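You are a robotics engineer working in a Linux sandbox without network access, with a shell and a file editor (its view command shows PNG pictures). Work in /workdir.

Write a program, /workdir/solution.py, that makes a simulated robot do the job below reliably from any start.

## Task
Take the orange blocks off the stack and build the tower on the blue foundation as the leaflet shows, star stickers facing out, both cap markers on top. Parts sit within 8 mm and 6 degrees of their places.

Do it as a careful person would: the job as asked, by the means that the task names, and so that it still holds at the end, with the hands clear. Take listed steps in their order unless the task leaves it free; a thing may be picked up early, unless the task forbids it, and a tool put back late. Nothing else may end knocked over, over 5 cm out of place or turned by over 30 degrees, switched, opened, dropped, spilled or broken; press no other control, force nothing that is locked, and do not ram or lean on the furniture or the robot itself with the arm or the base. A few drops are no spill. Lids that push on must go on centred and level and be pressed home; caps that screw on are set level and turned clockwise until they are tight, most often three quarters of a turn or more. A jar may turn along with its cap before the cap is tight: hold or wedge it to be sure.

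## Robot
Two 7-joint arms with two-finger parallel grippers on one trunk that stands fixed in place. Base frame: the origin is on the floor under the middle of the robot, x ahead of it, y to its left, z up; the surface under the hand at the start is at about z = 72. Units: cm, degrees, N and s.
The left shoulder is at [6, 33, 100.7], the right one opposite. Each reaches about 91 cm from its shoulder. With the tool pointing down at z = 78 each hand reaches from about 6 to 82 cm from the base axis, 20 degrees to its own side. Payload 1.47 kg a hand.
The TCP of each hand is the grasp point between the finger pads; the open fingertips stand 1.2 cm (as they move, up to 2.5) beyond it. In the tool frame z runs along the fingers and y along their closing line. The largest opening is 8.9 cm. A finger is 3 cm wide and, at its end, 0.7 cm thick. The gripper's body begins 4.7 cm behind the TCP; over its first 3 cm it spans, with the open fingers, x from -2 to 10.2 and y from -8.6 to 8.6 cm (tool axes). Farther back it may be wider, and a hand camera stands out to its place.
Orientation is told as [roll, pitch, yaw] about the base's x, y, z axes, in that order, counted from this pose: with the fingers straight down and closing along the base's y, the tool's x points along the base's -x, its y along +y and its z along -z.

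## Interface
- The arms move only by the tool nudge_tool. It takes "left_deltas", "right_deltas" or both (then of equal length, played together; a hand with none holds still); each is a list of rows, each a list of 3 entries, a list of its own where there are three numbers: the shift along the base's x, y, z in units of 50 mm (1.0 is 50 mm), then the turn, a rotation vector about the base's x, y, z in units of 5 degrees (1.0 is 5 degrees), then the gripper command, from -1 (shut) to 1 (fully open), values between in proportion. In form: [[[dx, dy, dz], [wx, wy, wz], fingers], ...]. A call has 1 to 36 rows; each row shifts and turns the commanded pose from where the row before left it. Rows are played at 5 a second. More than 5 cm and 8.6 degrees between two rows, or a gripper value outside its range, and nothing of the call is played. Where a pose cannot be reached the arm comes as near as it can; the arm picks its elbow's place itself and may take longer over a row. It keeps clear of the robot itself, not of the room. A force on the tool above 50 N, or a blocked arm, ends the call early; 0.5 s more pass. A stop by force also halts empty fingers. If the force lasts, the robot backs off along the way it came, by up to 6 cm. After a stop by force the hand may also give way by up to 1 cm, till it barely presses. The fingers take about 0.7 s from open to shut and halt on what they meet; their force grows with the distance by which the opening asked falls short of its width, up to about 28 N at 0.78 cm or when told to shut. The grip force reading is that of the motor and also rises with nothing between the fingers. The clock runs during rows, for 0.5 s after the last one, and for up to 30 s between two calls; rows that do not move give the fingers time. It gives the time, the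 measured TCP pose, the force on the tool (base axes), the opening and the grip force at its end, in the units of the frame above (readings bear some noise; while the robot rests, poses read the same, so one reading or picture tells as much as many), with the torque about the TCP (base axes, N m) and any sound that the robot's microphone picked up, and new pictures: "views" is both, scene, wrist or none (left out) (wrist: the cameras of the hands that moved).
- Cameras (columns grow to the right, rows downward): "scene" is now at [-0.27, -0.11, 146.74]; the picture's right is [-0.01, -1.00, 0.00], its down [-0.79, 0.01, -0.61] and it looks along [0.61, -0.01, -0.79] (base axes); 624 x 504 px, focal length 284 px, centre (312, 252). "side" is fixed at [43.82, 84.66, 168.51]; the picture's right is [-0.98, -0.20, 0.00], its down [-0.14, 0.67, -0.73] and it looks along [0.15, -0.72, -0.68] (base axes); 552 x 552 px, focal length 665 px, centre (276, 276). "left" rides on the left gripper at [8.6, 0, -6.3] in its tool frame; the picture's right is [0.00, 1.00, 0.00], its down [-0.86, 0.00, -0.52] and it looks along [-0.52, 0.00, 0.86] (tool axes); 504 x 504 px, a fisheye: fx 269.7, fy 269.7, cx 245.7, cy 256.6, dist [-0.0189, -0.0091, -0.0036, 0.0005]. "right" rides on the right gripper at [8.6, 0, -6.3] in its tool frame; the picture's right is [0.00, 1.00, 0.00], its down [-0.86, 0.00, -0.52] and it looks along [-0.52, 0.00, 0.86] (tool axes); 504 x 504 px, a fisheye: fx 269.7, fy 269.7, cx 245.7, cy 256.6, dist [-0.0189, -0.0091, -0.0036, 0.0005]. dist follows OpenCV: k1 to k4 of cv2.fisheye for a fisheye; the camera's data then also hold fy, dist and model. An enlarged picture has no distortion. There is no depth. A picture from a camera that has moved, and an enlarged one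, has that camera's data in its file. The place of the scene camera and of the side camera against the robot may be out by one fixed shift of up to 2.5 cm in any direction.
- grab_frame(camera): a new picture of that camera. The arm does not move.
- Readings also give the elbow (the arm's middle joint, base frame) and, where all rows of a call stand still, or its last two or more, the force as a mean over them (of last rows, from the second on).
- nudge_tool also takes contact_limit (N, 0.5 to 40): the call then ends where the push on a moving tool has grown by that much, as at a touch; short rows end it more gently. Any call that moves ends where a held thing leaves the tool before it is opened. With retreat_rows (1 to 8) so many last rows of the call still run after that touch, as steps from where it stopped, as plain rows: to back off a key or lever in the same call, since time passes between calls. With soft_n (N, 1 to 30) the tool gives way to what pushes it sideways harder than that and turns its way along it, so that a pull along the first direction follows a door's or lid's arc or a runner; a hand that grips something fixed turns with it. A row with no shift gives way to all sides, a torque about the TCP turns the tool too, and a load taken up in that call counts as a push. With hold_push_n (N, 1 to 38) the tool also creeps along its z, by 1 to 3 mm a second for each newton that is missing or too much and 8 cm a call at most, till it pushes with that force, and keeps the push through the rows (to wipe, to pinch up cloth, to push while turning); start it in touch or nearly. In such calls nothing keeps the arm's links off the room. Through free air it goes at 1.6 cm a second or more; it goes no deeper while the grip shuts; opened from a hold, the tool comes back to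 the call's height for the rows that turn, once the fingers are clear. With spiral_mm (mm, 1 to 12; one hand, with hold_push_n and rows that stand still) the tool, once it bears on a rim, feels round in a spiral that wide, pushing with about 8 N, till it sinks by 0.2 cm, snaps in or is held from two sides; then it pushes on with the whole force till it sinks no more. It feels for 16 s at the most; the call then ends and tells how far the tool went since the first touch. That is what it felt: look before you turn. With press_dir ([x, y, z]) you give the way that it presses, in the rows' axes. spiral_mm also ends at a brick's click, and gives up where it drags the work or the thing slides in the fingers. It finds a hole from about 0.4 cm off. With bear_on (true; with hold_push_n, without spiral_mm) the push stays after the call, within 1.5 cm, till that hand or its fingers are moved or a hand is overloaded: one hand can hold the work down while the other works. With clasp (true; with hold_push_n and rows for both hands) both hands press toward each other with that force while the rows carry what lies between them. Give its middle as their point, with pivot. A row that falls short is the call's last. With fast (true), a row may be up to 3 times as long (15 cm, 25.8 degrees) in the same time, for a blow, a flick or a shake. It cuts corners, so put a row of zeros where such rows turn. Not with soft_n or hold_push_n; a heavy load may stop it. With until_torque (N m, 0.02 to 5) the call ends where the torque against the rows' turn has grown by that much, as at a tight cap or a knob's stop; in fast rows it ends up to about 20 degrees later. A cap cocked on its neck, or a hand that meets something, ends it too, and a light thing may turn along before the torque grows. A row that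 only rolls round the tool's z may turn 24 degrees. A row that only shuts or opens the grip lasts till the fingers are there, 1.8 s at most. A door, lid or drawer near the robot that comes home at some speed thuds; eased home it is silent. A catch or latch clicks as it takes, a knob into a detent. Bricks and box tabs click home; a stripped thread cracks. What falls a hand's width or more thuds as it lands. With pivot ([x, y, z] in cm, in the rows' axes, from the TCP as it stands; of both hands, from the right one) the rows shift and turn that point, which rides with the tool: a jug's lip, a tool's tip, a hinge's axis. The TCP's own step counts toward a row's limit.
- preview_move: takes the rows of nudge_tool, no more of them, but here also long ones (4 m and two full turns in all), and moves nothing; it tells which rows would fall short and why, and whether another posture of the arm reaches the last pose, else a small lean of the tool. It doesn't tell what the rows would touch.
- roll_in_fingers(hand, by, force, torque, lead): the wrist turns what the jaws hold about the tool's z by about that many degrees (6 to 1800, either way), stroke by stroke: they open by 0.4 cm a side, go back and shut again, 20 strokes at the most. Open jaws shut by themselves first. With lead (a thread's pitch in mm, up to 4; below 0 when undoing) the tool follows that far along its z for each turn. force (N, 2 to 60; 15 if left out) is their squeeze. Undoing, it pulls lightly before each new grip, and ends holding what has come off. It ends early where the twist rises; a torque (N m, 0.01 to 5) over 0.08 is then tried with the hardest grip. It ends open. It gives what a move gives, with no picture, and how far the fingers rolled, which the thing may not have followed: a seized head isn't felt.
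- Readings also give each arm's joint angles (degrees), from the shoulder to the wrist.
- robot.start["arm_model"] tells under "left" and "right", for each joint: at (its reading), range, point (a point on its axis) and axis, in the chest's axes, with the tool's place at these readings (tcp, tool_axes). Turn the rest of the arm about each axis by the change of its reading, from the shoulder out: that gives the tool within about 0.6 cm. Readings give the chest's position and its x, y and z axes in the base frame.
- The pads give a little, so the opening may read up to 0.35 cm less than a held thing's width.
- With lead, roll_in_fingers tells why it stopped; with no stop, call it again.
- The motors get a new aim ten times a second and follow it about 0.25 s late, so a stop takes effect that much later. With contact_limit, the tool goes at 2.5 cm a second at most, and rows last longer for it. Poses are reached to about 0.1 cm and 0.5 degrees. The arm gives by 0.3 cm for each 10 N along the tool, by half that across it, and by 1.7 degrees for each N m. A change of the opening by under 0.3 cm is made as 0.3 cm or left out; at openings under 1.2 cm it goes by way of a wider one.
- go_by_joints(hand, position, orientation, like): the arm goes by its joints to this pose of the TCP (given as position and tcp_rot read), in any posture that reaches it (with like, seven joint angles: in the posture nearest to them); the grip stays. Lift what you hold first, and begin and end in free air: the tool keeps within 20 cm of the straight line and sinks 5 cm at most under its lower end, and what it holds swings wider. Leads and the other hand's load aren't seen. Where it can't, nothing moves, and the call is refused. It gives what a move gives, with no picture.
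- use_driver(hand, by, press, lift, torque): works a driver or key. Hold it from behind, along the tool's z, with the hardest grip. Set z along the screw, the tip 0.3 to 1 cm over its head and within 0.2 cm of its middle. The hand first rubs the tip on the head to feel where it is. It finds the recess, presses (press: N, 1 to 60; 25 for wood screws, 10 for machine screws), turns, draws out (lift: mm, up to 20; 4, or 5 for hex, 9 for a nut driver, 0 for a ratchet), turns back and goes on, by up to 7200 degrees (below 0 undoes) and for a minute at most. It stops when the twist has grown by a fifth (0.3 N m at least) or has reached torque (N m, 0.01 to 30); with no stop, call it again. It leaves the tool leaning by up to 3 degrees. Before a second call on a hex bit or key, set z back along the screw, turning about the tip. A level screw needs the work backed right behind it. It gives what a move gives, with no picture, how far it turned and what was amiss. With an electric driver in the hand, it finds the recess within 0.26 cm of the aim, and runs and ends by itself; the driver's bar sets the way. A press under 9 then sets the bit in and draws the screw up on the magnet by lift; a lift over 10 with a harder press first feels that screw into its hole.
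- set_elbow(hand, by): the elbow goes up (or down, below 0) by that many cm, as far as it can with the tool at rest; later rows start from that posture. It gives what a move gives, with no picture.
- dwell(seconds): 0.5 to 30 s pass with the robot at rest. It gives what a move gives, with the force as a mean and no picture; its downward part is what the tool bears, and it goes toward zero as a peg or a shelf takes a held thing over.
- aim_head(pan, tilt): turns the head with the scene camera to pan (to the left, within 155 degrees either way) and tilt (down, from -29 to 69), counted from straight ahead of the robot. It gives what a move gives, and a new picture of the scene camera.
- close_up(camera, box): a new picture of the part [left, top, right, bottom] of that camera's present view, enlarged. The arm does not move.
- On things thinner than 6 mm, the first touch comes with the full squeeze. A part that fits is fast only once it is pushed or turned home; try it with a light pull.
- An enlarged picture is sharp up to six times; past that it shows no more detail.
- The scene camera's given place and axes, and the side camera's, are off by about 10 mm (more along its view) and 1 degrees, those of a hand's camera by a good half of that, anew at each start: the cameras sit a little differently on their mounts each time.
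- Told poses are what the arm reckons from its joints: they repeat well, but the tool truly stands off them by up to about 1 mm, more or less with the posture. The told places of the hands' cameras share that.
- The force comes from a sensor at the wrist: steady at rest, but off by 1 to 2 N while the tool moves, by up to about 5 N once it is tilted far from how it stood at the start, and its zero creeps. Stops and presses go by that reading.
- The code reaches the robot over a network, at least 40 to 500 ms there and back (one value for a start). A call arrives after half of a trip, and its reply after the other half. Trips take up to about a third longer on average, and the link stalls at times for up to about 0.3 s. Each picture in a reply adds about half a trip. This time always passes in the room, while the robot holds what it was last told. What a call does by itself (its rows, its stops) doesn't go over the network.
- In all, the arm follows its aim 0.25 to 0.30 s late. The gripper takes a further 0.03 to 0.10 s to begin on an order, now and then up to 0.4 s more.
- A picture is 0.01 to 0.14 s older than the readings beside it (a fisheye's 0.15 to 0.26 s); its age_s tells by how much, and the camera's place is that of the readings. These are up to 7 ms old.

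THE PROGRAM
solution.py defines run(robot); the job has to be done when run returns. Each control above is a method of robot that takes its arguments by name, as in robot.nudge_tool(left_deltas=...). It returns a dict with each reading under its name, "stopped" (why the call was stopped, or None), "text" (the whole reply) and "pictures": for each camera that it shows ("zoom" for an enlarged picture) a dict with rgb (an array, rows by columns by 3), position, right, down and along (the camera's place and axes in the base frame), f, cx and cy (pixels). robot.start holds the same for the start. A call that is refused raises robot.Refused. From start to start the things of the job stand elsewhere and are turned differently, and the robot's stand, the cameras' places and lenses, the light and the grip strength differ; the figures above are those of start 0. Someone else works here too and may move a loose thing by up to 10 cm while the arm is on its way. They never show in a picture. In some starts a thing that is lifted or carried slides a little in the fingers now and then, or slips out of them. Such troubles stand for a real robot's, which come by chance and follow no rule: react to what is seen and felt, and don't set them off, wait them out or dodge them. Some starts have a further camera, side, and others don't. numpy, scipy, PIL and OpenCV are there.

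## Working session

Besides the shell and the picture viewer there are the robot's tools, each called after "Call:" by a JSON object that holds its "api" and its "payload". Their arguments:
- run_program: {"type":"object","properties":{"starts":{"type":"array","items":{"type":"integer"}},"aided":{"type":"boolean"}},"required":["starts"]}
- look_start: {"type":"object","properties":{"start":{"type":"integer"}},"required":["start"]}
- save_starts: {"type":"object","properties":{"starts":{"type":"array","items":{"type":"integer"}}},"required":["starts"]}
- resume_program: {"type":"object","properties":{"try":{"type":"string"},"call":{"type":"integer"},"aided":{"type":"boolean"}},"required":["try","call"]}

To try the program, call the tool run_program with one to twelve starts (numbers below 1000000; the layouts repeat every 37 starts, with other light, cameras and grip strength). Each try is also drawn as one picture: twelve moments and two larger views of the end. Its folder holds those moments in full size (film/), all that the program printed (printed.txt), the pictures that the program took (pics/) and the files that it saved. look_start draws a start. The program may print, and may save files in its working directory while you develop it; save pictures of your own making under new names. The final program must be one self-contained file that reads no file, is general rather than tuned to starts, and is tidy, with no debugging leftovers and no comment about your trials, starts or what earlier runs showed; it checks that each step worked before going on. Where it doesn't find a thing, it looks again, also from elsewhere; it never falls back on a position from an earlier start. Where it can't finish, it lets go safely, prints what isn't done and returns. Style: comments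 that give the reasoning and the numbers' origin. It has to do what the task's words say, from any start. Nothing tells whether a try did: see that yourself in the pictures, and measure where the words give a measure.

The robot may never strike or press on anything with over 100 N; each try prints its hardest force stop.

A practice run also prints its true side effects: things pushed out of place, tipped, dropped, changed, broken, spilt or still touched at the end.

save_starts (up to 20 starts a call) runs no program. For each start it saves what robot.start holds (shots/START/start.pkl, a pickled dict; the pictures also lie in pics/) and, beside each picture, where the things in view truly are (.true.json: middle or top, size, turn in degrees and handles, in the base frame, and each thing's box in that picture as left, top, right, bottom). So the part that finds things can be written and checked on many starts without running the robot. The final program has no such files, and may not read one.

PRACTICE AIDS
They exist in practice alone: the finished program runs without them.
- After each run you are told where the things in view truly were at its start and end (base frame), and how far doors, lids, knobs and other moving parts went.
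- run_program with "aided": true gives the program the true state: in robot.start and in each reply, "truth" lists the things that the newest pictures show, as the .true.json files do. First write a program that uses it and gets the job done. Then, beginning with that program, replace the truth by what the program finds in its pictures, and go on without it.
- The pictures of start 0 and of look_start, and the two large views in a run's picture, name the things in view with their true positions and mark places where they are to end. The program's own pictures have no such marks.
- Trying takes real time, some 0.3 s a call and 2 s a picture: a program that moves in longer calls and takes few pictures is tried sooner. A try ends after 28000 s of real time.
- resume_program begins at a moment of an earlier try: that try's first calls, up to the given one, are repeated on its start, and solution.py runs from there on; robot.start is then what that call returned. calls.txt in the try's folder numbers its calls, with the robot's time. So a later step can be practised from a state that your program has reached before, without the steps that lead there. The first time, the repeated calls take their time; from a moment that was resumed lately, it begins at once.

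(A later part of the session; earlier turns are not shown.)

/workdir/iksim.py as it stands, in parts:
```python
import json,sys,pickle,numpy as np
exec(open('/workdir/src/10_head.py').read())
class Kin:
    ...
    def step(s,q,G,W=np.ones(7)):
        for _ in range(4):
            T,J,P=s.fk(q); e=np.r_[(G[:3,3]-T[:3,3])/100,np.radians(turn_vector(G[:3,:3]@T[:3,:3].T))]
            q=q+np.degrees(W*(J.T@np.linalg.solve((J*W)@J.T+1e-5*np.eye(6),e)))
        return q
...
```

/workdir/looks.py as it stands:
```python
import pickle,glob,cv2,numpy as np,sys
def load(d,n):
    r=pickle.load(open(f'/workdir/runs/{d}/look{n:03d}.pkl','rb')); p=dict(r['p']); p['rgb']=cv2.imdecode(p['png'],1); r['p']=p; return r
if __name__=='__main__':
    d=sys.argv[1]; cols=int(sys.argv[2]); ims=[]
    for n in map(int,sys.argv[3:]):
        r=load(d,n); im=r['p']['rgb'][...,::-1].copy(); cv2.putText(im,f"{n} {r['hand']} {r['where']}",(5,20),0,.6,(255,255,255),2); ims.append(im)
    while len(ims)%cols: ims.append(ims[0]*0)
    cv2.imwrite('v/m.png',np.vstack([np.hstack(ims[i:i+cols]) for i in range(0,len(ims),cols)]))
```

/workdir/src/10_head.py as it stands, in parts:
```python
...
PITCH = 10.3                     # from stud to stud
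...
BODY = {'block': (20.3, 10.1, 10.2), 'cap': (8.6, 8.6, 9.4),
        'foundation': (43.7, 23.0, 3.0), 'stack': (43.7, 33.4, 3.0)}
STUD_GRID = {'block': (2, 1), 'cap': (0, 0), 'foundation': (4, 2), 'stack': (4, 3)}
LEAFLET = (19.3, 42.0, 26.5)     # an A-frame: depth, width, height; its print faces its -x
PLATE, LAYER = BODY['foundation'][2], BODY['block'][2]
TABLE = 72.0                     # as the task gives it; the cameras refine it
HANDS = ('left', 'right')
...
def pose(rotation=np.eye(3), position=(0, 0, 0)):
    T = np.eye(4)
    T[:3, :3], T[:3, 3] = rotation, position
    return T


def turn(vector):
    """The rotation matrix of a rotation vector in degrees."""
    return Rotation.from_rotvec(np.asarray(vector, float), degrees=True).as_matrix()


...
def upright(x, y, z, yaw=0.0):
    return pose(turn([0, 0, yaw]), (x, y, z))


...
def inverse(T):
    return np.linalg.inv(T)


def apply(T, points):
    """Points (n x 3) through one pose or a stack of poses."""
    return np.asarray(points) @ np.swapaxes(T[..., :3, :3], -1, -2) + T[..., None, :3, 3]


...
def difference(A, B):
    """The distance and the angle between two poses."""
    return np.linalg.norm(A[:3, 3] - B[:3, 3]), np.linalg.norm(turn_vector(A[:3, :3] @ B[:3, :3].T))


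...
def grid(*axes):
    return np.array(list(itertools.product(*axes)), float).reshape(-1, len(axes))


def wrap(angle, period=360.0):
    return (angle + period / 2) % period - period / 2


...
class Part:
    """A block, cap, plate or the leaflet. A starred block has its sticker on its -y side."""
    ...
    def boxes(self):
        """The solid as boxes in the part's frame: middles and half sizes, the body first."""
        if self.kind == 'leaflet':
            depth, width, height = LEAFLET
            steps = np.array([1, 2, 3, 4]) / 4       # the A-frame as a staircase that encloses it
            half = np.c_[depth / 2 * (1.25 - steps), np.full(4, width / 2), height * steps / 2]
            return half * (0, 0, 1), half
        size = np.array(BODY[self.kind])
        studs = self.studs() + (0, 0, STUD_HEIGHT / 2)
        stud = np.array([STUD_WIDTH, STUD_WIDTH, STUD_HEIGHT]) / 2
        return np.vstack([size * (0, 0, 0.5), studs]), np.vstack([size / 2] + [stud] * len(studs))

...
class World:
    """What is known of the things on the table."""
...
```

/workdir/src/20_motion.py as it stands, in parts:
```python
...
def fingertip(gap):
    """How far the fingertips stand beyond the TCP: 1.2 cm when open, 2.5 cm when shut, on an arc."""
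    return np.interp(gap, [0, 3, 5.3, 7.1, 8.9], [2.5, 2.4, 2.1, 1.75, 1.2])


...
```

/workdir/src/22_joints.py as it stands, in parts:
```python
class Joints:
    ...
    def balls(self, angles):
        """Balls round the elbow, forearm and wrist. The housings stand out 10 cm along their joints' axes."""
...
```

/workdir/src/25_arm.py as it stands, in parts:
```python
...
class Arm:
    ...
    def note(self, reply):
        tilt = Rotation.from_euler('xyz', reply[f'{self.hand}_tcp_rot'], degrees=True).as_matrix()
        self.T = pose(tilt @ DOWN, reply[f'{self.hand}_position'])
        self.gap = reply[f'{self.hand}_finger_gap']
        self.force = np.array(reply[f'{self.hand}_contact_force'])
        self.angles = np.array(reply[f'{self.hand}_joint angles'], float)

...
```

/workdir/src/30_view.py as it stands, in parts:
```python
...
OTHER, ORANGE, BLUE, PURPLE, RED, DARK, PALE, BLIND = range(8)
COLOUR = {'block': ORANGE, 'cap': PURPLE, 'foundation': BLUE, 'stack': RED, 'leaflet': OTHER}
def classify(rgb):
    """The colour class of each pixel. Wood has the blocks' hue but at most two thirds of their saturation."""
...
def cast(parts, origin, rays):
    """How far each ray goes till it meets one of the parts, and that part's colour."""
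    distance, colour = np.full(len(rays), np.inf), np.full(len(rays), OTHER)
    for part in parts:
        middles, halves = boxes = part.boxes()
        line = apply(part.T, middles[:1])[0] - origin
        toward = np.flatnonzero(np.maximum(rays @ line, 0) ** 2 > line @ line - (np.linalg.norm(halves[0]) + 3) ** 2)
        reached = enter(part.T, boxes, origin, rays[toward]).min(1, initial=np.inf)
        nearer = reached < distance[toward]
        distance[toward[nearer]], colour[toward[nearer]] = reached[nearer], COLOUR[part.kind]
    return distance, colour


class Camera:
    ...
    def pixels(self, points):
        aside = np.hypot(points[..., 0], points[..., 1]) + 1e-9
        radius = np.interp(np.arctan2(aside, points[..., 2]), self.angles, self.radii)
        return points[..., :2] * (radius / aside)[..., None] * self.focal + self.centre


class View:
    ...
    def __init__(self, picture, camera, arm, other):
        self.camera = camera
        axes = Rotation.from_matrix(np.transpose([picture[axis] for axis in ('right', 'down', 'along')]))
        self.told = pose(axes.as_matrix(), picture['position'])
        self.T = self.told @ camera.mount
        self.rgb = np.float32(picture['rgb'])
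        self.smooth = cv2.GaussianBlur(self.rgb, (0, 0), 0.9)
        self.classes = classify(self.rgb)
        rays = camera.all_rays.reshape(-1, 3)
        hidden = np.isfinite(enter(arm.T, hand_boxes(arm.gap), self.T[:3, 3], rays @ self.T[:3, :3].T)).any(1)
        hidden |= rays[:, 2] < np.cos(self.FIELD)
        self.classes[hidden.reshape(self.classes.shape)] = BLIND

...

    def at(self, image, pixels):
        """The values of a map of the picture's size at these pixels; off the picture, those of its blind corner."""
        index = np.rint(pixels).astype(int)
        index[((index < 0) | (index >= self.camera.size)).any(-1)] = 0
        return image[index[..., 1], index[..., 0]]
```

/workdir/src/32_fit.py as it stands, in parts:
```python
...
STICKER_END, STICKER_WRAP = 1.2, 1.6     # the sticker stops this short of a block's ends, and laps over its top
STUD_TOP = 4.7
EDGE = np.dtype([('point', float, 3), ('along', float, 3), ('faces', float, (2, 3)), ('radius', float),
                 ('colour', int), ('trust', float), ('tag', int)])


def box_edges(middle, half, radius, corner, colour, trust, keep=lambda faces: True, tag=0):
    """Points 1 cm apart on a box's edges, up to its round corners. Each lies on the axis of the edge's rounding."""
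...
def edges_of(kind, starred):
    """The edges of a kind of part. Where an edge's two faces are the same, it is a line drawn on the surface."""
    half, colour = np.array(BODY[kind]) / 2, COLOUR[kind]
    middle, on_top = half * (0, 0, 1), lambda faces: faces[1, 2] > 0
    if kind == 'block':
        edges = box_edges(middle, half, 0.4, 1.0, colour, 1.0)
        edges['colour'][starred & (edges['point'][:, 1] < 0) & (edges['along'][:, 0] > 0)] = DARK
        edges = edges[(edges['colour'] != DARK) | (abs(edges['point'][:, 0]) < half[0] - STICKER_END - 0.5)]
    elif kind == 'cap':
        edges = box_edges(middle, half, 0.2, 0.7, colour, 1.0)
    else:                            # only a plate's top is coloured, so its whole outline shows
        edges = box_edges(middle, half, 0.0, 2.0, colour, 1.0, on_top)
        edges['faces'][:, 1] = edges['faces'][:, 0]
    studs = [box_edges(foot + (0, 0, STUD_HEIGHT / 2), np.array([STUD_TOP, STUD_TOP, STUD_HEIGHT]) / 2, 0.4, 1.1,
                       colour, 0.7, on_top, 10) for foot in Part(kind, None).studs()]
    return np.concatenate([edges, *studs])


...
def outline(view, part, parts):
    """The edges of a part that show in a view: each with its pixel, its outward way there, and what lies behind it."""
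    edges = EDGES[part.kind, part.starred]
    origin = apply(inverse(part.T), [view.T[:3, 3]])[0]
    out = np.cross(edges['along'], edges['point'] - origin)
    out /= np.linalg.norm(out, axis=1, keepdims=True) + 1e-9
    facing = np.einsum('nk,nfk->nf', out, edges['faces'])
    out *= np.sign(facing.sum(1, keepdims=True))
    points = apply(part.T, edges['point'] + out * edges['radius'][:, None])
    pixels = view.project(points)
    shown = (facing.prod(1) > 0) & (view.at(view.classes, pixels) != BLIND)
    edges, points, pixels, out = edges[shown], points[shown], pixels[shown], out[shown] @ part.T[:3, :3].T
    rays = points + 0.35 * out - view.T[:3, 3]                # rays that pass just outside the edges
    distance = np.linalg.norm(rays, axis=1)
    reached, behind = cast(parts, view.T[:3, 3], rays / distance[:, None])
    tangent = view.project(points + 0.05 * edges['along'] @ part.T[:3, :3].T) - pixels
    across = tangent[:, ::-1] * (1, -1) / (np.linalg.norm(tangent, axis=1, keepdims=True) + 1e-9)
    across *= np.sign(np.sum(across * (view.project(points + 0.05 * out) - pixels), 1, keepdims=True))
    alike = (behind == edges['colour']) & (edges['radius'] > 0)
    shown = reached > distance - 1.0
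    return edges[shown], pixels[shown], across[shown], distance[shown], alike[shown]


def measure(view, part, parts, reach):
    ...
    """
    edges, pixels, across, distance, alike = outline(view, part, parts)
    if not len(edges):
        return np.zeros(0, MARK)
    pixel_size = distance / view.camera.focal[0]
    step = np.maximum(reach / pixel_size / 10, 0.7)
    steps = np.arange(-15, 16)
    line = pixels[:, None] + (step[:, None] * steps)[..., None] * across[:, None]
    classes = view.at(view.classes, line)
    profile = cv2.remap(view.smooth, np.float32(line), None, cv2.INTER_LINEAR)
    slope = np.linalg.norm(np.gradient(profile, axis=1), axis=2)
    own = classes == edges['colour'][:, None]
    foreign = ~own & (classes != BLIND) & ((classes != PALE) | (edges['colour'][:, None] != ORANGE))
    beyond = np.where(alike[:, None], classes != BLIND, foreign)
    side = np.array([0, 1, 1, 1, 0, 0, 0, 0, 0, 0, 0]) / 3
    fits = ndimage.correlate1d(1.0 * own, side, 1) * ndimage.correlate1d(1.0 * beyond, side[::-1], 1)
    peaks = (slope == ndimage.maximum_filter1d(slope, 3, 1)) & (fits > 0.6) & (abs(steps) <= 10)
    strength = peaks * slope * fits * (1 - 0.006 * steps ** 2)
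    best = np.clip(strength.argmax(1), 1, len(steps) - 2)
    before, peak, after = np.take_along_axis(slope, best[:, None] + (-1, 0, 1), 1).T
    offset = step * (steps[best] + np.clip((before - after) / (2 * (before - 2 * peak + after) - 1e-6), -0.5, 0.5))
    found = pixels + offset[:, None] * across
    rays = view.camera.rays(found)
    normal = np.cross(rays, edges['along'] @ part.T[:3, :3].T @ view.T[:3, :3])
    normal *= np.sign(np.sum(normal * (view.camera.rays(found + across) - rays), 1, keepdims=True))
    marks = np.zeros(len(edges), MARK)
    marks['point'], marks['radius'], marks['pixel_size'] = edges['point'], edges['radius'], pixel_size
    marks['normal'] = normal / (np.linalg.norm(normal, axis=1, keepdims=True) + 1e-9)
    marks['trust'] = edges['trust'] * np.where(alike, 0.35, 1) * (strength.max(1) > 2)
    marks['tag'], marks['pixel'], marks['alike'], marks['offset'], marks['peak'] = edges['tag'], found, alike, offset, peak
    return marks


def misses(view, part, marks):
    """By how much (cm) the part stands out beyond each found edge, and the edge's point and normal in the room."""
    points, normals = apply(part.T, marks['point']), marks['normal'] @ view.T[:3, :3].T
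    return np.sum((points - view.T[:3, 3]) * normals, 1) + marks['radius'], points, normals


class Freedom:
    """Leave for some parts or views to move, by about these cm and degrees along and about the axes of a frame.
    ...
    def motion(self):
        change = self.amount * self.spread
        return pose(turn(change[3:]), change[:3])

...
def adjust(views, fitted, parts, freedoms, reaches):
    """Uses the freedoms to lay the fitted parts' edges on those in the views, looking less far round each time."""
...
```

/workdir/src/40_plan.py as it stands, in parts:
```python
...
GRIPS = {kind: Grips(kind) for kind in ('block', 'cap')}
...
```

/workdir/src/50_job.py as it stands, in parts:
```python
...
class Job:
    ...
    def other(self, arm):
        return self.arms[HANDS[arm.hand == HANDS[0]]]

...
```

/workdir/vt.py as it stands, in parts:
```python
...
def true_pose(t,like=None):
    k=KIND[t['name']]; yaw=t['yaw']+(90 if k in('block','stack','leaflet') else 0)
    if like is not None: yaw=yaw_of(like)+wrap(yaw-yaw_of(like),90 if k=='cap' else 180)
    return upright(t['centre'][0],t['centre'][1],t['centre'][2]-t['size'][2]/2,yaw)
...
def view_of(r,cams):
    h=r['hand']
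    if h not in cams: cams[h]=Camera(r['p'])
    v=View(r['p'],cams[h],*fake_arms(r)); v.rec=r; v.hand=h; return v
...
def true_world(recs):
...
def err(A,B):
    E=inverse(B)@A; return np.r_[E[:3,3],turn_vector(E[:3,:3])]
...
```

View /workdir/v/m.png

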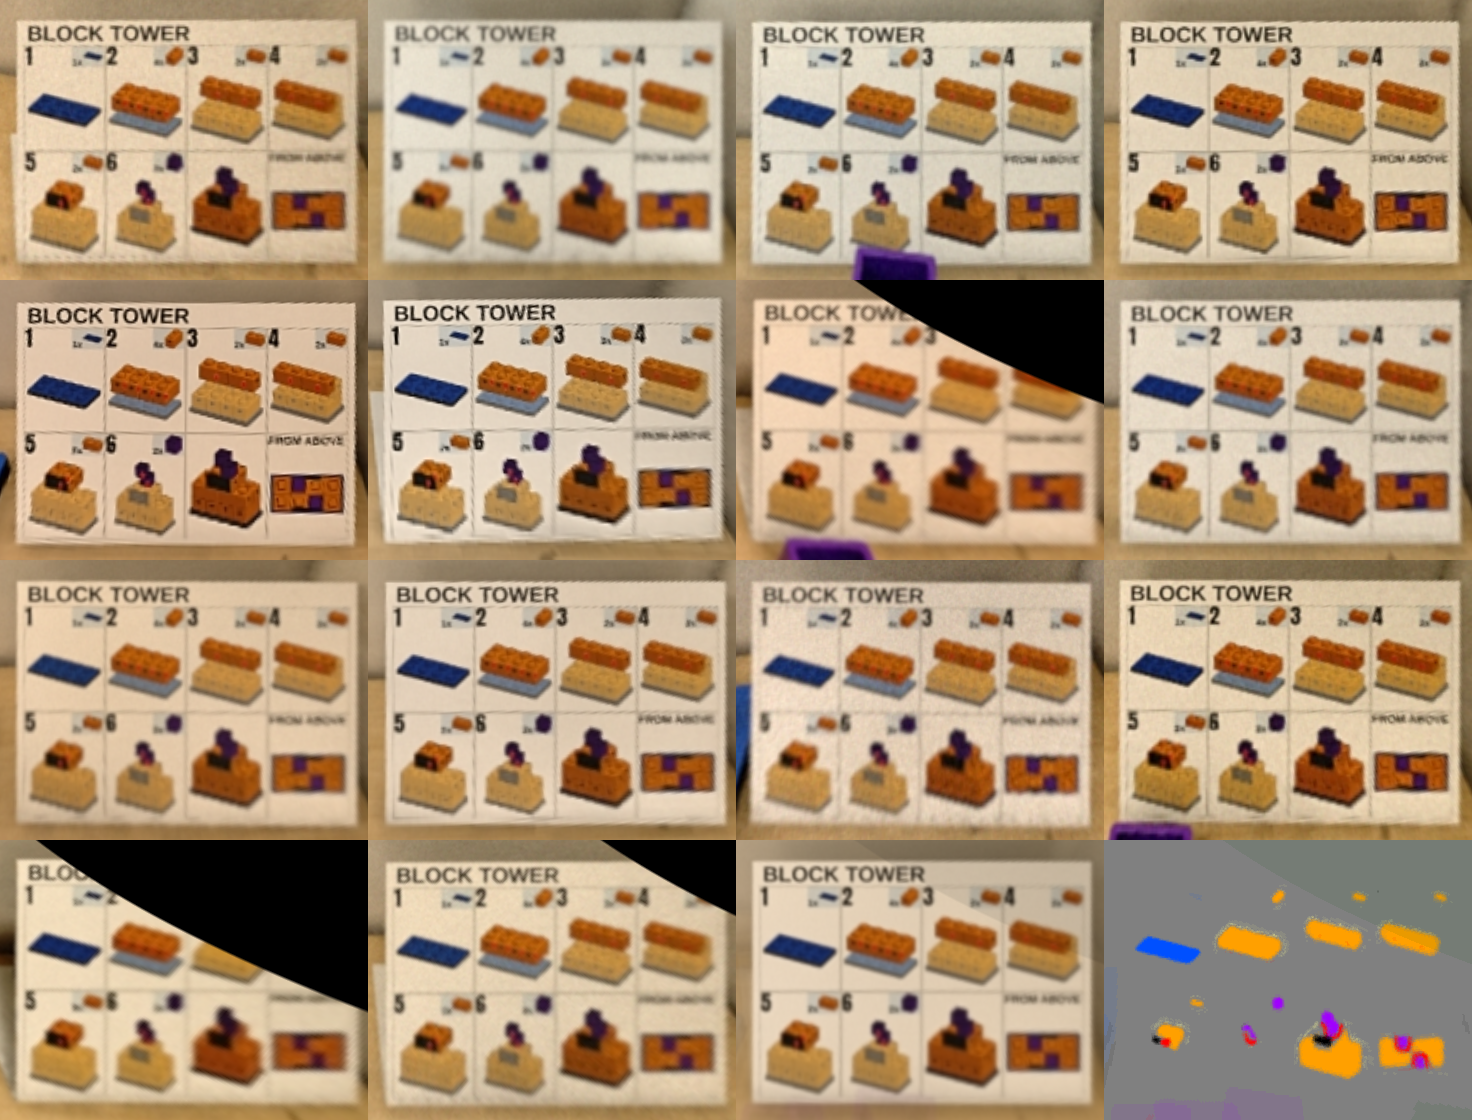

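```bash
cd /workdir && cat > src/34_search.py <<'E'


# ---------------------------------------------------------------- finding a thing that may be anywhere

# The leaflet's coloured pictures: colour, middle (to the left and up the page) and half size.
PRINT = ((BLUE, 15.1, 19.3, 2.8, 0.8), (ORANGE, 4.9, 20.2, 3.2, 1.0), (ORANGE, -5.8, 21.1, 2.8, 0.9),
         (ORANGE, -15.3, 20.6, 3.0, 1.0), (ORANGE, 14.9, 8.6, 1.2, 0.9), (ORANGE, -5.4, 5.8, 3.0, 1.6),
         (ORANGE, -15.5, 6.5, 3.5, 1.5))
PATCH = np.dtype([('point', np.float32, 3), ('area', np.float32, 3), ('colour', int)])    # area: along the normal


def surface(parts, spacing):
    """Small coloured patches all over the outside of some parts, in the frame of the first."""
    if parts[0].kind == 'leaflet':
        page = upright(-LEAFLET[0] / 2, 0, 0) @ pose(turn([0, LEAFLET_LEAN, 0]))
        return np.array([(apply(page, [(0, y + u * wide, up + v * high)])[0], -page[:3, 0] * wide * high / 2, colour)
                         for colour, y, up, wide, high in PRINT for u, v in grid([-0.9, -0.3, 0.3, 0.9], [-0.7, 0.7])], PATCH)
    rows, frames = [], [inverse(parts[0].T) @ part.T for part in parts]
    for part, T in zip(parts, frames):
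        for (number, (middle, half)), axis, sign in itertools.product(enumerate(zip(*part.boxes())), range(3), (-1, 1)):
            if number or part.kind in GRIPS or (axis, sign) == (2, 1):       # a plate's sides are black
                normal = sign * np.eye(3)[axis]
                counts = np.where(normal, 1, np.ceil(2 * half / spacing)).astype(int)
                points = middle + half * (normal + grid(*[(np.arange(n) + 0.5) * 2 / n - 1 for n in counts]))
                sticker = part.starred & (points[:, 1] < STICKER_WRAP - BODY['block'][1] / 2) & (normal[2] >= 0) & \
                    (abs(points[:, 0]) < BODY['block'][0] / 2 - STICKER_END)
                area = T[:3, :3] @ normal * np.prod(np.delete(2 * half / counts, axis))
                rows += [(point, area, colour) for point, colour in zip(apply(T, points), np.where(sticker, DARK, COLOUR[part.kind]))]
    patches = np.array(rows, PATCH)
    outside = patches['point'] + 0.5 * patches['area'] / np.linalg.norm(patches['area'], axis=1, keepdims=True)
    for part, T in zip(parts, frames):
        middles, halves = part.boxes()
        free = ~(abs(apply(inverse(T), outside)[:, None] - middles) < halves + 0.2).all(2).any(1)
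        patches, outside = patches[free], outside[free]
    return patches


class Evidence:
    """What some views show beyond the parts that are already accounted for."""
    # Classes that tell neither for nor against a colour: deep shade, highlights, and the red plate's glow.
    SILENT = {ORANGE: (RED, PALE), BLUE: (DARK,), PURPLE: (DARK,), RED: (ORANGE, PALE), DARK: (OTHER, RED)}

    def __init__(self, views, parts):
        self.views, self.depths, self.gains = views, [], []
        for view in views:
            rays = view.camera.all_rays[::2, ::2]
            depth, known = (cv2.resize(np.float32(values).reshape(rays.shape[:2]), tuple(view.camera.size), interpolation=cv2.INTER_NEAREST)
                            for values in cast(parts, view.T[:3, 3], rays.reshape(-1, 3) @ view.T[:3, :3].T))
            gain = np.zeros((*depth.shape, BLIND), np.float32)
            for colour, silent in self.SILENT.items():
                explained = cv2.dilate(np.uint8(known == colour), np.ones((3, 3))) > 0
                gain[..., colour] = np.where(view.classes == colour, 1.0 - explained, np.isin(view.classes, silent) - 1.0)
            self.depths.append(np.where(view.classes == BLIND, 0, depth))
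            self.gains.append(gain)

    def weigh(self, patches, poses):
        """For a shape at each of the poses: pixels that it would explain less those against it, and all that it fills."""
        gain, filled = np.zeros((2, len(poses)))
        for view, depth, gains in zip(self.views, self.depths, self.gains):
            for some in np.array_split(np.arange(len(poses)), len(poses) * len(patches) // 100000 + 1):
                seen = np.float32(inverse(view.T) @ poses[some])
                points = apply(seen, patches['point'])
                facing = -np.einsum('hnk,hnk->hn', points, patches['area'] @ seen[:, :3, :3].swapaxes(1, 2))
                which, patch = np.nonzero(facing > 0)
                points = points[which, patch]
                distance = np.sqrt(np.einsum('nk,nk->n', points, points))
                rows, columns = view.index(view.camera.pixels(points))
                area = facing[which, patch] * view.camera.focal.prod() / distance ** 3 * (distance < depth[rows, columns] + 0.5)
                gain[some] += np.bincount(which, area * gains[rows, columns, patches['colour'][patch]], len(some))
                filled[some] += np.bincount(which, area, len(some))
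        return gain, filled


def scattered(poses, centre, spread, random):
    """The poses, each shifted and turned about its own centre point by about these cm and degrees in the room's axes."""
    noise = random.normal(size=(len(poses), 6)) * spread
    out, middle = np.array(poses), apply(poses, [centre])[:, 0]
    out[:, :3, :3] = turn(noise[:, 3:]) @ out[:, :3, :3]
    out[:, :3, 3] = middle + noise[:, :3] - out[:, :3, :3] @ centre
    return out


def evolve(merit, seeds, centre, spread, random):
    """The best pose near the seeds: the best few are varied again and again, each time a little less."""
    poses, merits = seeds, merit(seeds)
    for scale in np.geomspace(1, 0.06, 12):
        best = np.argsort(-merits)[:30]
        new = scattered(np.repeat(poses[best], 10, 0), centre, scale * np.array(spread), random)
        poses, merits = np.concatenate([poses[best], new]), np.r_[merits[best], merit(new)]
    return poses[merits.argmax()]
E
python3 - <<'E'
s=open('/workdir/src/30_view.py').read()
a=s.index("    def at(self, image")
s=s[:a]+'''    def index(self, pixels):
        """Rows and columns of pixels; those off the picture become its blind corner."""
        columns, rows = np.moveaxis(np.int32(pixels + 0.5), -1, 0)
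        inside = (columns > 0) & (rows > 0) & (columns < self.camera.size[0]) & (rows < self.camera.size[1])
        return rows * inside, columns * inside
'''
s=s.replace("""        self.classes = classify(self.rgb)
""","""        self.grain = np.median(np.linalg.norm(np.diff(self.smooth, axis=0), axis=2))      # the slope on a plain surface
        self.classes = classify(self.rgb)
""")
open('/workdir/src/30_view.py','w').write(s)
s=open('/workdir/src/32_fit.py').read()
s=s.replace("view.at(view.classes, pixels)","view.classes[view.index(pixels)]").replace("view.at(view.classes, line)","view.classes[view.index(line)]")
open('/workdir/src/32_fit.py','w').write(s)
s=open('/workdir/src/10_head.py').read()
s=s.replace("""LEAFLET = (19.3, 42.0, 26.5)     # an A-frame: depth, width, height; its print faces its -x
""","""LEAFLET = (19.3, 42.0, 26.5)     # an easel: depth, width, height; its print faces its -x ...
LEAFLET_LEAN = 30.0              # ... and leans back by this much
""")
s=s.replace("""            steps = np.array([1, 2, 3, 4]) / 4       # the A-frame as a staircase that encloses it
            half = np.c_[depth / 2 * (1.25 - steps), np.full(4, width / 2), height * steps / 2]
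            return half * (0, 0, 1), half
""","""            tops = height * np.arange(1, 7) / 6      # the easel as a staircase that encloses it
            back = (tops - tops[0]) * np.tan(np.radians(LEAFLET_LEAN))
            half = np.c_[(depth - back) / 2, np.full(6, width / 2), tops / 2]
            return np.c_[back / 2, np.zeros(6), tops / 2], half
""")
open('/workdir/src/10_head.py','w').write(s)
s=open('/workdir/src/30_view.py').read()
s=s.replace("line = apply(part.T, middles[:1])[0] - origin\n        toward = np.flatnonzero(np.maximum(rays @ line, 0) ** 2 > line @ line - (np.linalg.norm(halves[0]) + 3) ** 2)",
"line = apply(part.T, middles[:1])[0] - origin\n        size = np.linalg.norm(abs(middles - middles[0]) + halves, axis=1).max()\n        toward = np.flatnonzero(np.maximum(rays @ line, 0) ** 2 > line @ line - size ** 2)")
open('/workdir/src/30_view.py','w').write(s)
E
cat > t6.py <<'E'
from vt import *
LF=pickle.load(open('v/leaflets.pkl','rb'))
def full_stack():
    plate=Part('stack',np.eye(4))
    return [plate]+[Part('block',upright(x*PITCH,y*PITCH,PLATE+layer*LAYER),y<0,plate) for layer in (0,1) for x in (-1,1) for y in (-1,0,1)[layer:]]
def locate(views,w,parts,count,spacing):
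    rnd=np.random.default_rng(0); ev=Evidence(views,w.parts); P=surface(parts,spacing)
    seeds=np.tile(np.eye(4),(count,1,1)); seeds[:,:3,3]=rnd.uniform((20,-90,72),(105,90,72),(count,3)); seeds[:,:3,:3]=turn(rnd.uniform((0,0,0),(0,0,360),(count,3)))
    T=evolve(lambda poses:ev.weigh(P,poses)[0],seeds,np.zeros(3),(3,3,0,0,0,12),rnd)
    g,f=ev.weigh(P,T[None]); 
    for p in parts[::-1]: p.T=T@p.T
    w.parts+=parts
    return len(P),int(g[0]),round(g[0]/f[0],2)
for d in sys.argv[1:]:
    recs=[load(d,n) for n in range(1,11)]; cams={}; views=[view_of(r,cams) for r in recs]; tw=true_world(recs); w=World()
    for parts,count,sp in ((full_stack(),1500,5.2),([Part('foundation',np.eye(4))],1500,4),([Part('cap',np.eye(4))],4000,3),([Part('cap',np.eye(4))],4000,3),([Part('leaflet',np.eye(4))],30000,0)):
        t=time.time(); o=locate(views,w,parts,count,sp); p=parts[-1]
        c=[q.T for q in tw.parts if q.kind==p.kind] if p.kind!='leaflet' else [true_pose(LF.get(int(d.split('start')[1])%37,LF[0]))]
        T=min(c,key=lambda T:difference(T,p.T)[0]); e=err(p.T,T); e[5]=wrap(e[5],dict(cap=90,foundation=180).get(p.kind,360))
        print(d,parts[0].kind,o,e[[0,1,5]],'%.1fs'%(time.time()-t))
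E
python3 t6.py 015_start41 015_start50 015_start68
```

```text
015_start41 stack (248, 117403, np.float64(0.96)) [-0.21  0.98  0.3 ] 0.9s
015_start41 foundation (150, 132300, np.float64(0.98)) [-0.28  0.1   0.88] 1.0s
015_start41 cap (66, 9210, np.float64(0.82)) [ 0.17 -0.24 -0.66] 0.7s
015_start41 cap (66, 7588, np.float64(0.75)) [-0.05 -0.41 -0.04] 0.7s
015_start41 leaflet (56, 94, np.float64(1.0)) [-22.63  75.28  79.29] 2.1s
015_start50 stack (248, 122568, np.float64(0.98)) [ 0.34 -0.42 -1.33] 1.0s
015_start50 foundation (150, 122586, np.float64(0.99)) [-0.11  0.96 -0.3 ] 1.0s
015_start50 cap (66, 11975, np.float64(0.87)) [  0.37  -0.01 -10.23] 0.7s
015_start50 cap (66, 6848, np.float64(0.9)) [-0.8  -0.47  0.65] 0.7s
015_start50 leaflet (56, 476, np.float64(0.39)) [ -2.31 102.42 -89.97] 2.0s
015_start68 stack (248, 98529, np.float64(0.94)) [-1.18 -0.47 -0.72] 0.9s
015_start68 foundation (150, 138145, np.float64(1.0)) [-0.23  0.48 -0.79] 1.0s
015_start68 cap (66, 7813, np.float64(0.51)) [-0.2  -0.09  5.11] 0.6s
015_start68 cap (66, 5453, np.float64(0.46)) [ 0.37 -0.66  2.95] 0.7s
015_start68 leaflet (56, 2562, np.float64(0.34)) [-0.25  0.03 -1.21] 2.0s
```

```bash
cd /workdir && cat > src/30_view.py <<'E'


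# ---------------------------------------------------------------- pictures

# What a pixel shows. PALE is a dull orange, as under a highlight; BLIND is the robot itself or the lens's rim.
OTHER, ORANGE, BLUE, PURPLE, RED, DARK, PALE, BLIND = range(8)
COLOUR = {'block': ORANGE, 'cap': PURPLE, 'foundation': BLUE, 'stack': RED, 'leaflet': OTHER}


def classify(rgb):
    """The colour class of each pixel. Wood has the blocks' hue but at most two thirds of their saturation."""
    hue, saturation, value = cv2.split(cv2.cvtColor(cv2.blur(rgb, (3, 3)), cv2.COLOR_RGB2HSV))
    vivid = saturation > 0.93 - (value - 40) * 0.0018         # a dark pixel needs more, as wood too is richer in the shade
    return np.select([(hue > 195) & (hue < 242) & (saturation > 0.35) & (value > 24),
                      (hue >= 242) & (hue < 330) & (saturation > 0.35) & (value > 16),
                      value < 32,
                      (hue > 17) & (hue < 45) & vivid,
                      ((hue <= 17) | (hue > 345)) & (saturation > 0.45),
                      (hue > 17) & (hue < 28) & (saturation > 0.3) & (value > 150)],
                     [BLUE, PURPLE, DARK, ORANGE, RED, PALE], OTHER).astype(np.uint8)


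def hand_boxes(gap):
    """Boxes round the fingers, their links, the gripper's body and the wrist, in the tool frame."""
    spans = [((-2.4, 2.4), (-5.4, 5.4), (-12, -4.3)), ((-5.5, 10.5), (-5, 5), (-30, -9))]
    for side in (-1, 1):
        spans += [((-1.8, 1.8), side * (gap / 2 + np.array([-0.2, 1.6])), (-3.5, fingertip(gap) + 0.3)),
                  ((-1.8, 1.8), side * (gap / 2 + np.array([-0.6, 3.4])), (-7, -2.0))]
    spans = np.array(spans)
    return spans.mean(2), abs(np.diff(spans)[..., 0]) / 2


def enter(T, boxes, origin, rays):
    """How far each ray goes till it enters one of the boxes (middles, half sizes) at pose T; infinite if it misses."""
    middles, halves = boxes
    origin, rays = (origin - T[:3, 3]) @ T[:3, :3], np.float32(rays @ T[:3, :3])
    line, size = middles[0] - origin, np.linalg.norm(abs(middles - middles[0]) + halves, axis=1).max()
    toward = np.maximum(rays @ line, 0) ** 2 > line @ line - size ** 2
    aimed = rays[toward, None] + np.float32(1e-9)
    middle, half = np.float32(middles - origin) / aimed, np.float32(halves) / abs(aimed)
    near, far = (middle - half).max(2), (middle + half).min(2)
    distance = np.full(len(rays), np.inf)
    distance[toward] = np.where((near < far) & (near > 0), near, np.inf).min(1)
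    return distance


def cast(parts, origin, rays):
    """How far each ray goes till it meets one of the parts, and that part's colour."""
    distances = np.array([np.full(len(rays), np.inf)] + [enter(part.T, part.boxes(), origin, rays) for part in parts])
    return distances.min(0), np.array([OTHER] + [COLOUR[part.kind] for part in parts])[distances.argmin(0)]


class Camera:
    """A hand's fisheye camera: its lens, and how it sits on its mount."""

    def __init__(self, picture):
        self.focal, self.centre = np.float32([picture['f'], picture['fy']]), np.float32([picture['cx'], picture['cy']])
        self.angles = np.linspace(0, 1.4, 200)                # radians off the axis ...
        self.radii = self.angles * np.polyval([*picture['dist'][::-1], 1], self.angles ** 2)     # ... and in the picture
        self.size = picture['rgb'].shape[1::-1]
        # Maps of a whole picture are worked out for every other row and column only.
        self.coarse = self.rays(grid(*(np.arange(0.5, n, 2) for n in self.size[::-1]))[:, ::-1])
        self.mount = np.eye(4)       # from the told place to the true one

    def rays(self, pixels):
        flat = (pixels - self.centre) / self.focal
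        radius = np.linalg.norm(flat, axis=-1, keepdims=True) + 1e-9
        angle = np.interp(radius, self.radii, self.angles)
        return np.concatenate([flat / radius * np.sin(angle), np.cos(angle)], -1)

    def pixels(self, points):
        aside = np.hypot(points[..., 0], points[..., 1]) + 1e-9
        radius = np.interp(np.arctan2(aside, points[..., 2]), self.angles, self.radii)
        return points[..., :2] * (radius / aside)[..., None] * self.focal + self.centre

    def filled(self, values):
        """A map of the whole picture from values for the coarse rays."""
        return cv2.resize(np.float32(values).reshape(self.size[1] // 2, -1), self.size, interpolation=cv2.INTER_NEAREST)

    def index(self, pixels):
        """Rows and columns of pixels; those off the picture become its blind corner."""
        columns, rows = np.moveaxis(np.int32(pixels + 0.5), -1, 0)
        inside = (columns > 0) & (rows > 0) & (columns < self.size[0]) & (rows < self.size[1])
        return rows * inside, columns * inside


class View:
    """One picture of a hand camera, with the camera's pose (x right, y down, z along its view)."""
    FIELD = np.radians(62)           # the lens's black rim begins this far off its axis

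    def __init__(self, picture, camera, arm, other):
        self.camera = camera
        axes = Rotation.from_matrix(np.transpose([picture[axis] for axis in ('right', 'down', 'along')]))
        self.T = pose(axes.as_matrix(), picture['position']) @ camera.mount
        self.rgb = np.float32(picture['rgb'])
        self.smooth = cv2.GaussianBlur(self.rgb, (0, 0), 0.9)
        self.grain = np.median(np.linalg.norm(np.diff(self.smooth, axis=0), axis=2))      # the slope on a plain surface
        self.classes = classify(self.rgb)
        links, radii = other.reach.joints.balls(other.angles)
        hidden = camera.coarse[:, 2] < np.cos(self.FIELD)
        for T, boxes in ((arm.T, hand_boxes(arm.gap)), (other.T, hand_boxes(other.gap)),
                         (np.eye(4), (links, np.outer(radii, [0.8] * 3)))):
            hidden |= np.isfinite(enter(T, boxes, self.T[:3, 3], camera.coarse @ self.T[:3, :3].T))
        self.classes[camera.filled(hidden) > 0] = BLIND

    def project(self, points):
        return self.camera.pixels((points - self.T[:3, 3]) @ self.T[:3, :3])

    def classes_at(self, pixels):
        return self.classes[self.camera.index(pixels)]
E
python3 - <<'E'
s=open('/workdir/src/32_fit.py').read()
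s=s.replace("view.classes[view.index(pixels)]","view.classes_at(pixels)").replace("view.classes[view.index(line)]","view.classes_at(line)")
a=s.index("    own = classes =="); b=s.index("    best = np.clip(")
s=s[:a]+'''    own = classes == edges['colour'][:, None]
    foreign = ~own & (classes != BLIND) & ((classes != PALE) | (edges['colour'][:, None] != ORANGE))
    side = np.array([0, 1, 1, 1, 0, 0, 0, 0, 0, 0, 0]) / 3
    ends = ndimage.correlate1d(1.0 * own, side, 1) * ndimage.correlate1d(1.0 * foreign, side[::-1], 1) > 0.6
    trust = np.where(ends & ~alike[:, None], 1, SHADING)
    peaks = (slope == ndimage.maximum_filter1d(slope, 3, 1)) & (slope > (1 + 2 * view.grain) * np.sqrt(step[:, None])) & (abs(steps) <= 10)
    peaks &= ~ndimage.maximum_filter1d(classes == BLIND, 5, 1)
    strength = peaks * np.sqrt(slope) * trust * (1 - 0.005 * steps ** 2)
'''+s[b:]
s=s.replace("""    marks['trust'] = edges['trust'] * np.where(alike, 0.35, 1) * (strength.max(1) > 2)
""","""    marks['hoped'] = edges['trust'] * np.where(alike, SHADING, 1)
    marks['trust'] = edges['trust'] * (trust * peaks)[np.arange(len(best)), best]
""").replace("('trust', float),\n                 ('tag', int), ('pixel'","('trust', float), ('hoped', float),\n                 ('tag', int), ('pixel'")
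s=s.replace("STUD_TOP = 4.7\n","STUD_TOP = 4.8\nSHADING = 0.3                            # the trust in an edge that shows by its shading alone\n")
s=s.replace("""    shown = reached > distance - 1.0
""","""    shown = (reached > distance - 1.0) & ~(alike & (edges['faces'][:, 1, 2] < 0))     # a joint between layers hardly shows
""")
s=s.replace("box_edges(middle, half, 0.2, 0.7, colour, 1.0)","box_edges(middle, half, 0.55, 0.8, colour, 1.0)")
open('/workdir/src/32_fit.py','w').write(s)
s=open('/workdir/src/34_search.py').read()
a=s.index("            rays = view.camera.all_rays"); b=s.index("            gain = np.zeros((*depth")
s=s[:a]+"            depth, known = map(view.camera.filled, cast(parts, view.T[:3, 3], view.camera.coarse @ view.T[:3, :3].T))\n"+s[b:]
s=s.replace("view.index(view.camera.pixels(points))","view.camera.index(view.camera.pixels(points))")
open('/workdir/src/34_search.py','w').write(s)
E
cat > t3.py <<'E'
from vt import *
import collections
stats=collections.defaultdict(list); M={}; EE=[]
for d in sorted(glob.glob('runs/015_*')):
    d=d[5:]; recs=[load(d,n) for n in range(1,11)]; cams={}; views=[view_of(r,cams) for r in recs]; w=true_world(recs)
    fit=[p for p in w.parts if p.kind!='leaflet']; B=[p for p in fit if p.kind=='block']
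    mounts={h:Freedom([v for v in views if v.hand==h],[.7]*3+[.5]*3) for h in HANDS}
    F=list(mounts.values())+[Freedom([p],[1,1,0,0,0,2] if p.kind!='block' else [.15,.15,0,0,0,.5]) for p in fit]+[Freedom(B,[1,1,0,0,0,2],B[0].T),Freedom(fit,[0,0,float(sys.argv[1]),0,0,0],np.eye(4))]
    V=[Freedom([v],[.05]*3+[.05]*3) for v in views]
    found=adjust(views,fit,w.parts,F+V,(2,1.2,.7,.5))
    E=lambda k:np.array([err(p.T,p.true) for p in fit if p.kind==k])
    print(d,*[f.amount*f.spread for f in mounts.values()],'z %.2f'%(F[-1].amount*F[-1].spread)[2],'fnd',E('foundation')[0,[0,1,5]],'blk',abs(E('block')).max(0)[[0,1,5]],'cap',abs(E('cap')).max(0)[[0,1,5]],'%.1f %.1f'%(views[0].grain,views[7].grain))
    M[d]={h:mounts[h].motion() for h in HANDS}; EE.append([np.mean(E(k)[:,:2]**2)**.5 for k in('foundation','block','cap')])
    for v,p,m in found:
        e=misses(v,p,m)[0]
        for k,x in zip(m,e):
            if k['trust']>0: stats[p.kind+'*'*p.starred,int(k['tag']),bool(k['alike']),bool(k['trust']>.5)].append((x,k['pixel_size']))
MM=pickle.load(open('v/mounts.pkl','rb')); MM.update(M); pickle.dump(MM,open('v/mounts.pkl','wb')); print(np.mean(EE,0)*10,'mm')
for k in sorted(stats):
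    e=np.array(stats[k])[:,0]
    if len(e)>200: print(k,len(e),'med %.3f mad %.3f'%(np.median(e),1.48*np.median(abs(e-np.median(e)))))
E
python3 t3.py 0
```

```text
015_start37 [-0.37  0.26  1.33  0.18 -0.3  -0.36] [-0.03  0.65  0.27  0.34  0.29 -0.56] z 0.00 fnd [-0.07  0.08  0.09] blk [0.14 0.28 0.28] cap [0.08 0.2  0.38] 1.1 1.7
015_start38 [-0.43  0.43 -1.65  0.39 -0.44 -0.46] [0.26 0.27 0.33 0.49 0.24 0.07] z 0.00 fnd [0.01 0.1  0.59] blk [0.24 0.38 0.57] cap [0.11 0.17 0.87] 1.1 1.1
015_start41 [ 0.56  0.22 -0.13 -0.39 -0.27 -0.13] [ 0.11  0.75 -0.02 -0.41  0.22  0.12] z 0.00 fnd [-0.19 -0.04  0.18] blk [0.09 0.21 0.63] cap [0.21 0.24 0.34] 1.2 1.4
015_start42 [-0.26  0.07 -0.91 -0.33 -0.24 -0.4 ] [-0.26  0.3  -0.06  0.5  -0.39  0.39] z 0.00 fnd [-0.05 -0.01  0.38] blk [0.2  0.37 0.55] cap [0.06 0.14 1.06] 1.2 1.2
015_start49 [-0.22 -0.07 -0.42 -0.1  -0.18  0.46] [-0.08  0.33 -0.61 -0.15  0.35  0.52] z 0.00 fnd [-0.15  0.12 -0.11] blk [0.17 0.36 0.55] cap [0.14 0.13 0.35] 1.3 0.8
015_start50 [ 0.03 -0.38  1.24 -0.29  0.46  0.1 ] [-0.41  0.14 -0.69  0.29  0.18 -0.19] z 0.00 fnd [-0.22  0.09 -0.26] blk [0.21 0.09 0.43] cap [0.15 0.25 0.21] 1.1 1.0
015_start51 [-0.47  0.15 -1.43  0.39 -0.45  0.29] [ 0.4   0.36 -0.68  0.24  0.49  0.01] z 0.00 fnd [-0.17 -0.08 -0.12] blk [0.15 0.26 0.16] cap [0.15 0.26 0.56] 1.0 1.2
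015_start52 [ 0.67 -0.32 -0.43 -0.22  0.17 -0.05] [ 0.4   0.58 -0.96  0.69 -0.07  0.15] z 0.00 fnd [ 0.   -0.09 -0.41] blk [0.21 0.24 0.34] cap [0.11 0.27 0.81] 1.2 1.2
015_start55 [ 0.07 -0.21 -0.64 -0.04 -0.41  0.29] [ 0.19  0.43 -1.2  -0.22 -0.25  0.31] z 0.00 fnd [ 0.14 -0.07 -0.34] blk [0.09 0.19 0.47] cap [0.12 0.33 0.38] 1.8 1.0
015_start62 [ 0.12 -0.06 -0.01 -0.24 -0.11  0.15] [-0.06  0.89  0.08 -0.17 -0.05  0.04] z 0.00 fnd [-0.03 -0.22  0.34] blk [0.12 0.13 0.17] cap [0.13 0.37 0.4 ] 1.5 1.0
015_start68 [ 0.07  0.32 -0.72 -0.08  0.37  0.14] [-0.08 -0.19  0.15  0.45  0.27  0.31] z 0.00 fnd [-0.19 -0.02 -0.33] blk [0.12 0.18 0.59] cap [0.18 0.08 0.55] 1.0 1.6
015_start71 [-0.28 -0.05  0.37 -0.23  0.53  0.3 ] [-0.4  -0.15  0.08 -0.27  0.54 -0.28] z 0.00 fnd [-0.09 -0.11 -0.34] blk [0.17 0.06 0.51] cap [0.18 0.09 0.38] 1.4 1.3
[1.09 1.37 1.47] mm
('block', 0, False, False) 286 med -0.029 mad 0.124
('block', 0, False, True) 3665 med -0.012 mad 0.061
('block', 0, True, False) 5240 med -0.012 mad 0.133
('block', 1, False, True) 1833 med -0.004 mad 0.050
('block', 2, False, False) 261 med 0.009 mad 0.122
('block', 2, False, True) 2620 med 0.017 mad 0.077
('block', 2, True, False) 1732 med 0.031 mad 0.275
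('block', 10, False, True) 1038 med -0.037 mad 0.115
('block', 10, True, False) 4319 med -0.030 mad 0.180
('block*', 0, False, False) 972 med -0.099 mad 0.131
('block*', 0, False, True) 1745 med -0.038 mad 0.092
('block*', 0, True, False) 2708 med 0.068 mad 0.129
('block*', 1, False, False) 267 med 0.080 mad 0.336
('block*', 1, False, True) 3105 med 0.055 mad 0.163
('block*', 2, False, False) 697 med 0.377 mad 0.435
('block*', 2, False, True) 909 med -0.006 mad 0.147
('block*', 2, True, False) 861 med 0.947 mad 0.455
('block*', 10, True, False) 3108 med -0.045 mad 0.192
('cap', 0, False, True) 3243 med -0.011 mad 0.095
('cap', 1, False, False) 759 med -0.048 mad 0.132
('cap', 1, False, True) 2280 med 0.036 mad 0.148
('cap', 2, False, False) 546 med 0.052 mad 0.093
('cap', 2, False, True) 2706 med 0.063 mad 0.085
('foundation', 0, False, False) 460 med 0.047 mad 0.106
('foundation', 0, False, True) 13791 med 0.044 mad 0.079
('foundation', 10, True, False) 7343 med 0.070 mad 0.259
```

```bash
cd /workdir && cat > t7.py <<'E'
from vt import *
R=[]
for d in sorted(glob.glob('runs/015_*')):
    d=d[5:]; recs=[load(d,n) for n in range(1,11)]; cams={}; views=[view_of(r,cams) for r in recs]; w=true_world(recs)
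    fit=[p for p in w.parts if p.kind!='leaflet']; B=[p for p in fit if p.kind=='block']
    mounts={h:Freedom([v for v in views if v.hand==h],[.7]*3+[.5]*3) for h in HANDS}
    F=list(mounts.values())+[Freedom([p],[1,1,0,0,0,2] if p.kind!='block' else [.15,.15,0,0,0,.5]) for p in fit]+[Freedom(B,[1,1,0,0,0,2],B[0].T)]
    V=[Freedom([v],[.05]*3+[.05]*3) for v in views]
    A=[Freedom([v for v in views if v.hand==h],[.0]*3+[.0]*3,np.eye(4)) for h in HANDS]
    found=adjust(views,fit,w.parts,F+V,(2,1.2,.7,.5))
    e=lambda p:(p.T-p.true)[:2,3]
    print(d,'fnd',e(w.foundation),'stack',np.mean([e(p) for p in B],0),*[(p.true[:2,3].round(),e(p)) for p in fit if p.kind=='cap'])
    R.append([f.amount*f.spread for f in V])
print(np.mean(R,0)*10); print(np.std(R,0)*10)
E
python3 t7.py | sed 's/array//g'
```

```text
015_start37 fnd [-0.09  0.07] stack [-0.09  0.17] (([ 60., -50.]), ([ 0.13, -0.16])) (([ 59., -34.]), ([ 0.12, -0.02]))
015_start38 fnd [-0.03  0.09] stack [-0.22  0.22] (([ 61., -52.]), ([ 0.13, -0.16])) (([ 52., -40.]), ([ 0.06, -0.09]))
015_start41 fnd [-0.16 -0.1 ] stack [0.07 0.11] (([ 44., -49.]), ([-0.14, -0.23])) (([ 75., -49.]), ([-0.12, -0.22]))
015_start42 fnd [-0.04 -0.01] stack [0.06 0.27] (([ 55., -40.]), ([ 0.06, -0.01])) (([ 70., -49.]), ([ 0.03, -0.14]))
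015_start49 fnd [-0.14  0.13] stack [0.05 0.22] (([ 47., -30.]), ([0.04, 0.02])) (([ 61., -37.]), ([0.14, 0.13]))
015_start50 fnd [-0.11 -0.21] stack [-0.13  0.04] (([ 49., -66.]), ([ 0.02, -0.29])) (([ 79., -28.]), ([ 0.07, -0.1 ]))
015_start51 fnd [-0.14 -0.12] stack [-0.08  0.2 ] (([ 41., -46.]), ([-0.16, -0.2 ])) (([ 66., -49.]), ([-0.12, -0.23]))
015_start52 fnd [-0.05 -0.07] stack [-0.08  0.22] (([ 40., -42.]), ([-0.03, -0.27])) (([ 64., -38.]), ([ 0.07, -0.28]))
015_start55 fnd [-0.07 -0.14] stack [-0.04  0.14] (([ 37., -50.]), ([-0.22, -0.27])) (([ 57., -45.]), ([-0.01, -0.25]))
015_start62 fnd [-0.04 -0.22] stack [0.02 0.04] (([ 63., -63.]), ([-0.15, -0.36])) (([ 59., -30.]), ([-0.03, -0.13]))
015_start68 fnd [-0.19 -0.02] stack [-0.07  0.11] (([ 32., -15.]), ([-0.13, -0.13])) (([ 42., -41.]), ([-0.06, -0.08]))
015_start71 fnd [-0.06 -0.13] stack [-0.08 -0.03] (([ 58., -50.]), ([ 0.12, -0.16])) (([ 64., -37.]), ([ 0.1 , -0.04]))
[[ 0.16  0.07 -0.14  0.15  0.22  0.15]
 [ 0.06 -0.08 -0.05 -0.25  0.05 -0.26]
 [-0.43 -0.04  0.2  -0.07 -0.33  0.08]
 [ 0.01 -0.07  0.03  0.11 -0.02  0.02]
 [ 0.2   0.12 -0.04  0.05  0.07  0.01]
 [-0.07 -0.14 -0.02  0.17  0.   -0.1 ]
 [-0.16  0.07 -0.07 -0.06 -0.31 -0.05]
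 [ 0.27 -0.19 -0.07  0.31  0.27  0.15]
 [ 0.18 -0.04  0.15 -0.04  0.28  0.11]
 [-0.22  0.33  0.01 -0.36 -0.22 -0.11]]
[[0.14 0.16 0.08 0.22 0.16 0.26]
 [0.23 0.17 0.13 0.25 0.31 0.13]
 [0.23 0.16 0.22 0.21 0.41 0.3 ]
 [0.38 0.21 0.23 0.41 0.56 0.48]
 [0.17 0.22 0.23 0.26 0.17 0.24]
 [0.18 0.22 0.14 0.33 0.25 0.2 ]
 [0.21 0.2  0.11 0.36 0.26 0.11]
 [0.25 0.1  0.15 0.11 0.32 0.31]
 [0.47 0.32 0.22 0.44 0.59 0.31]
 [0.17 0.35 0.2  0.4  0.11 0.28]]
```

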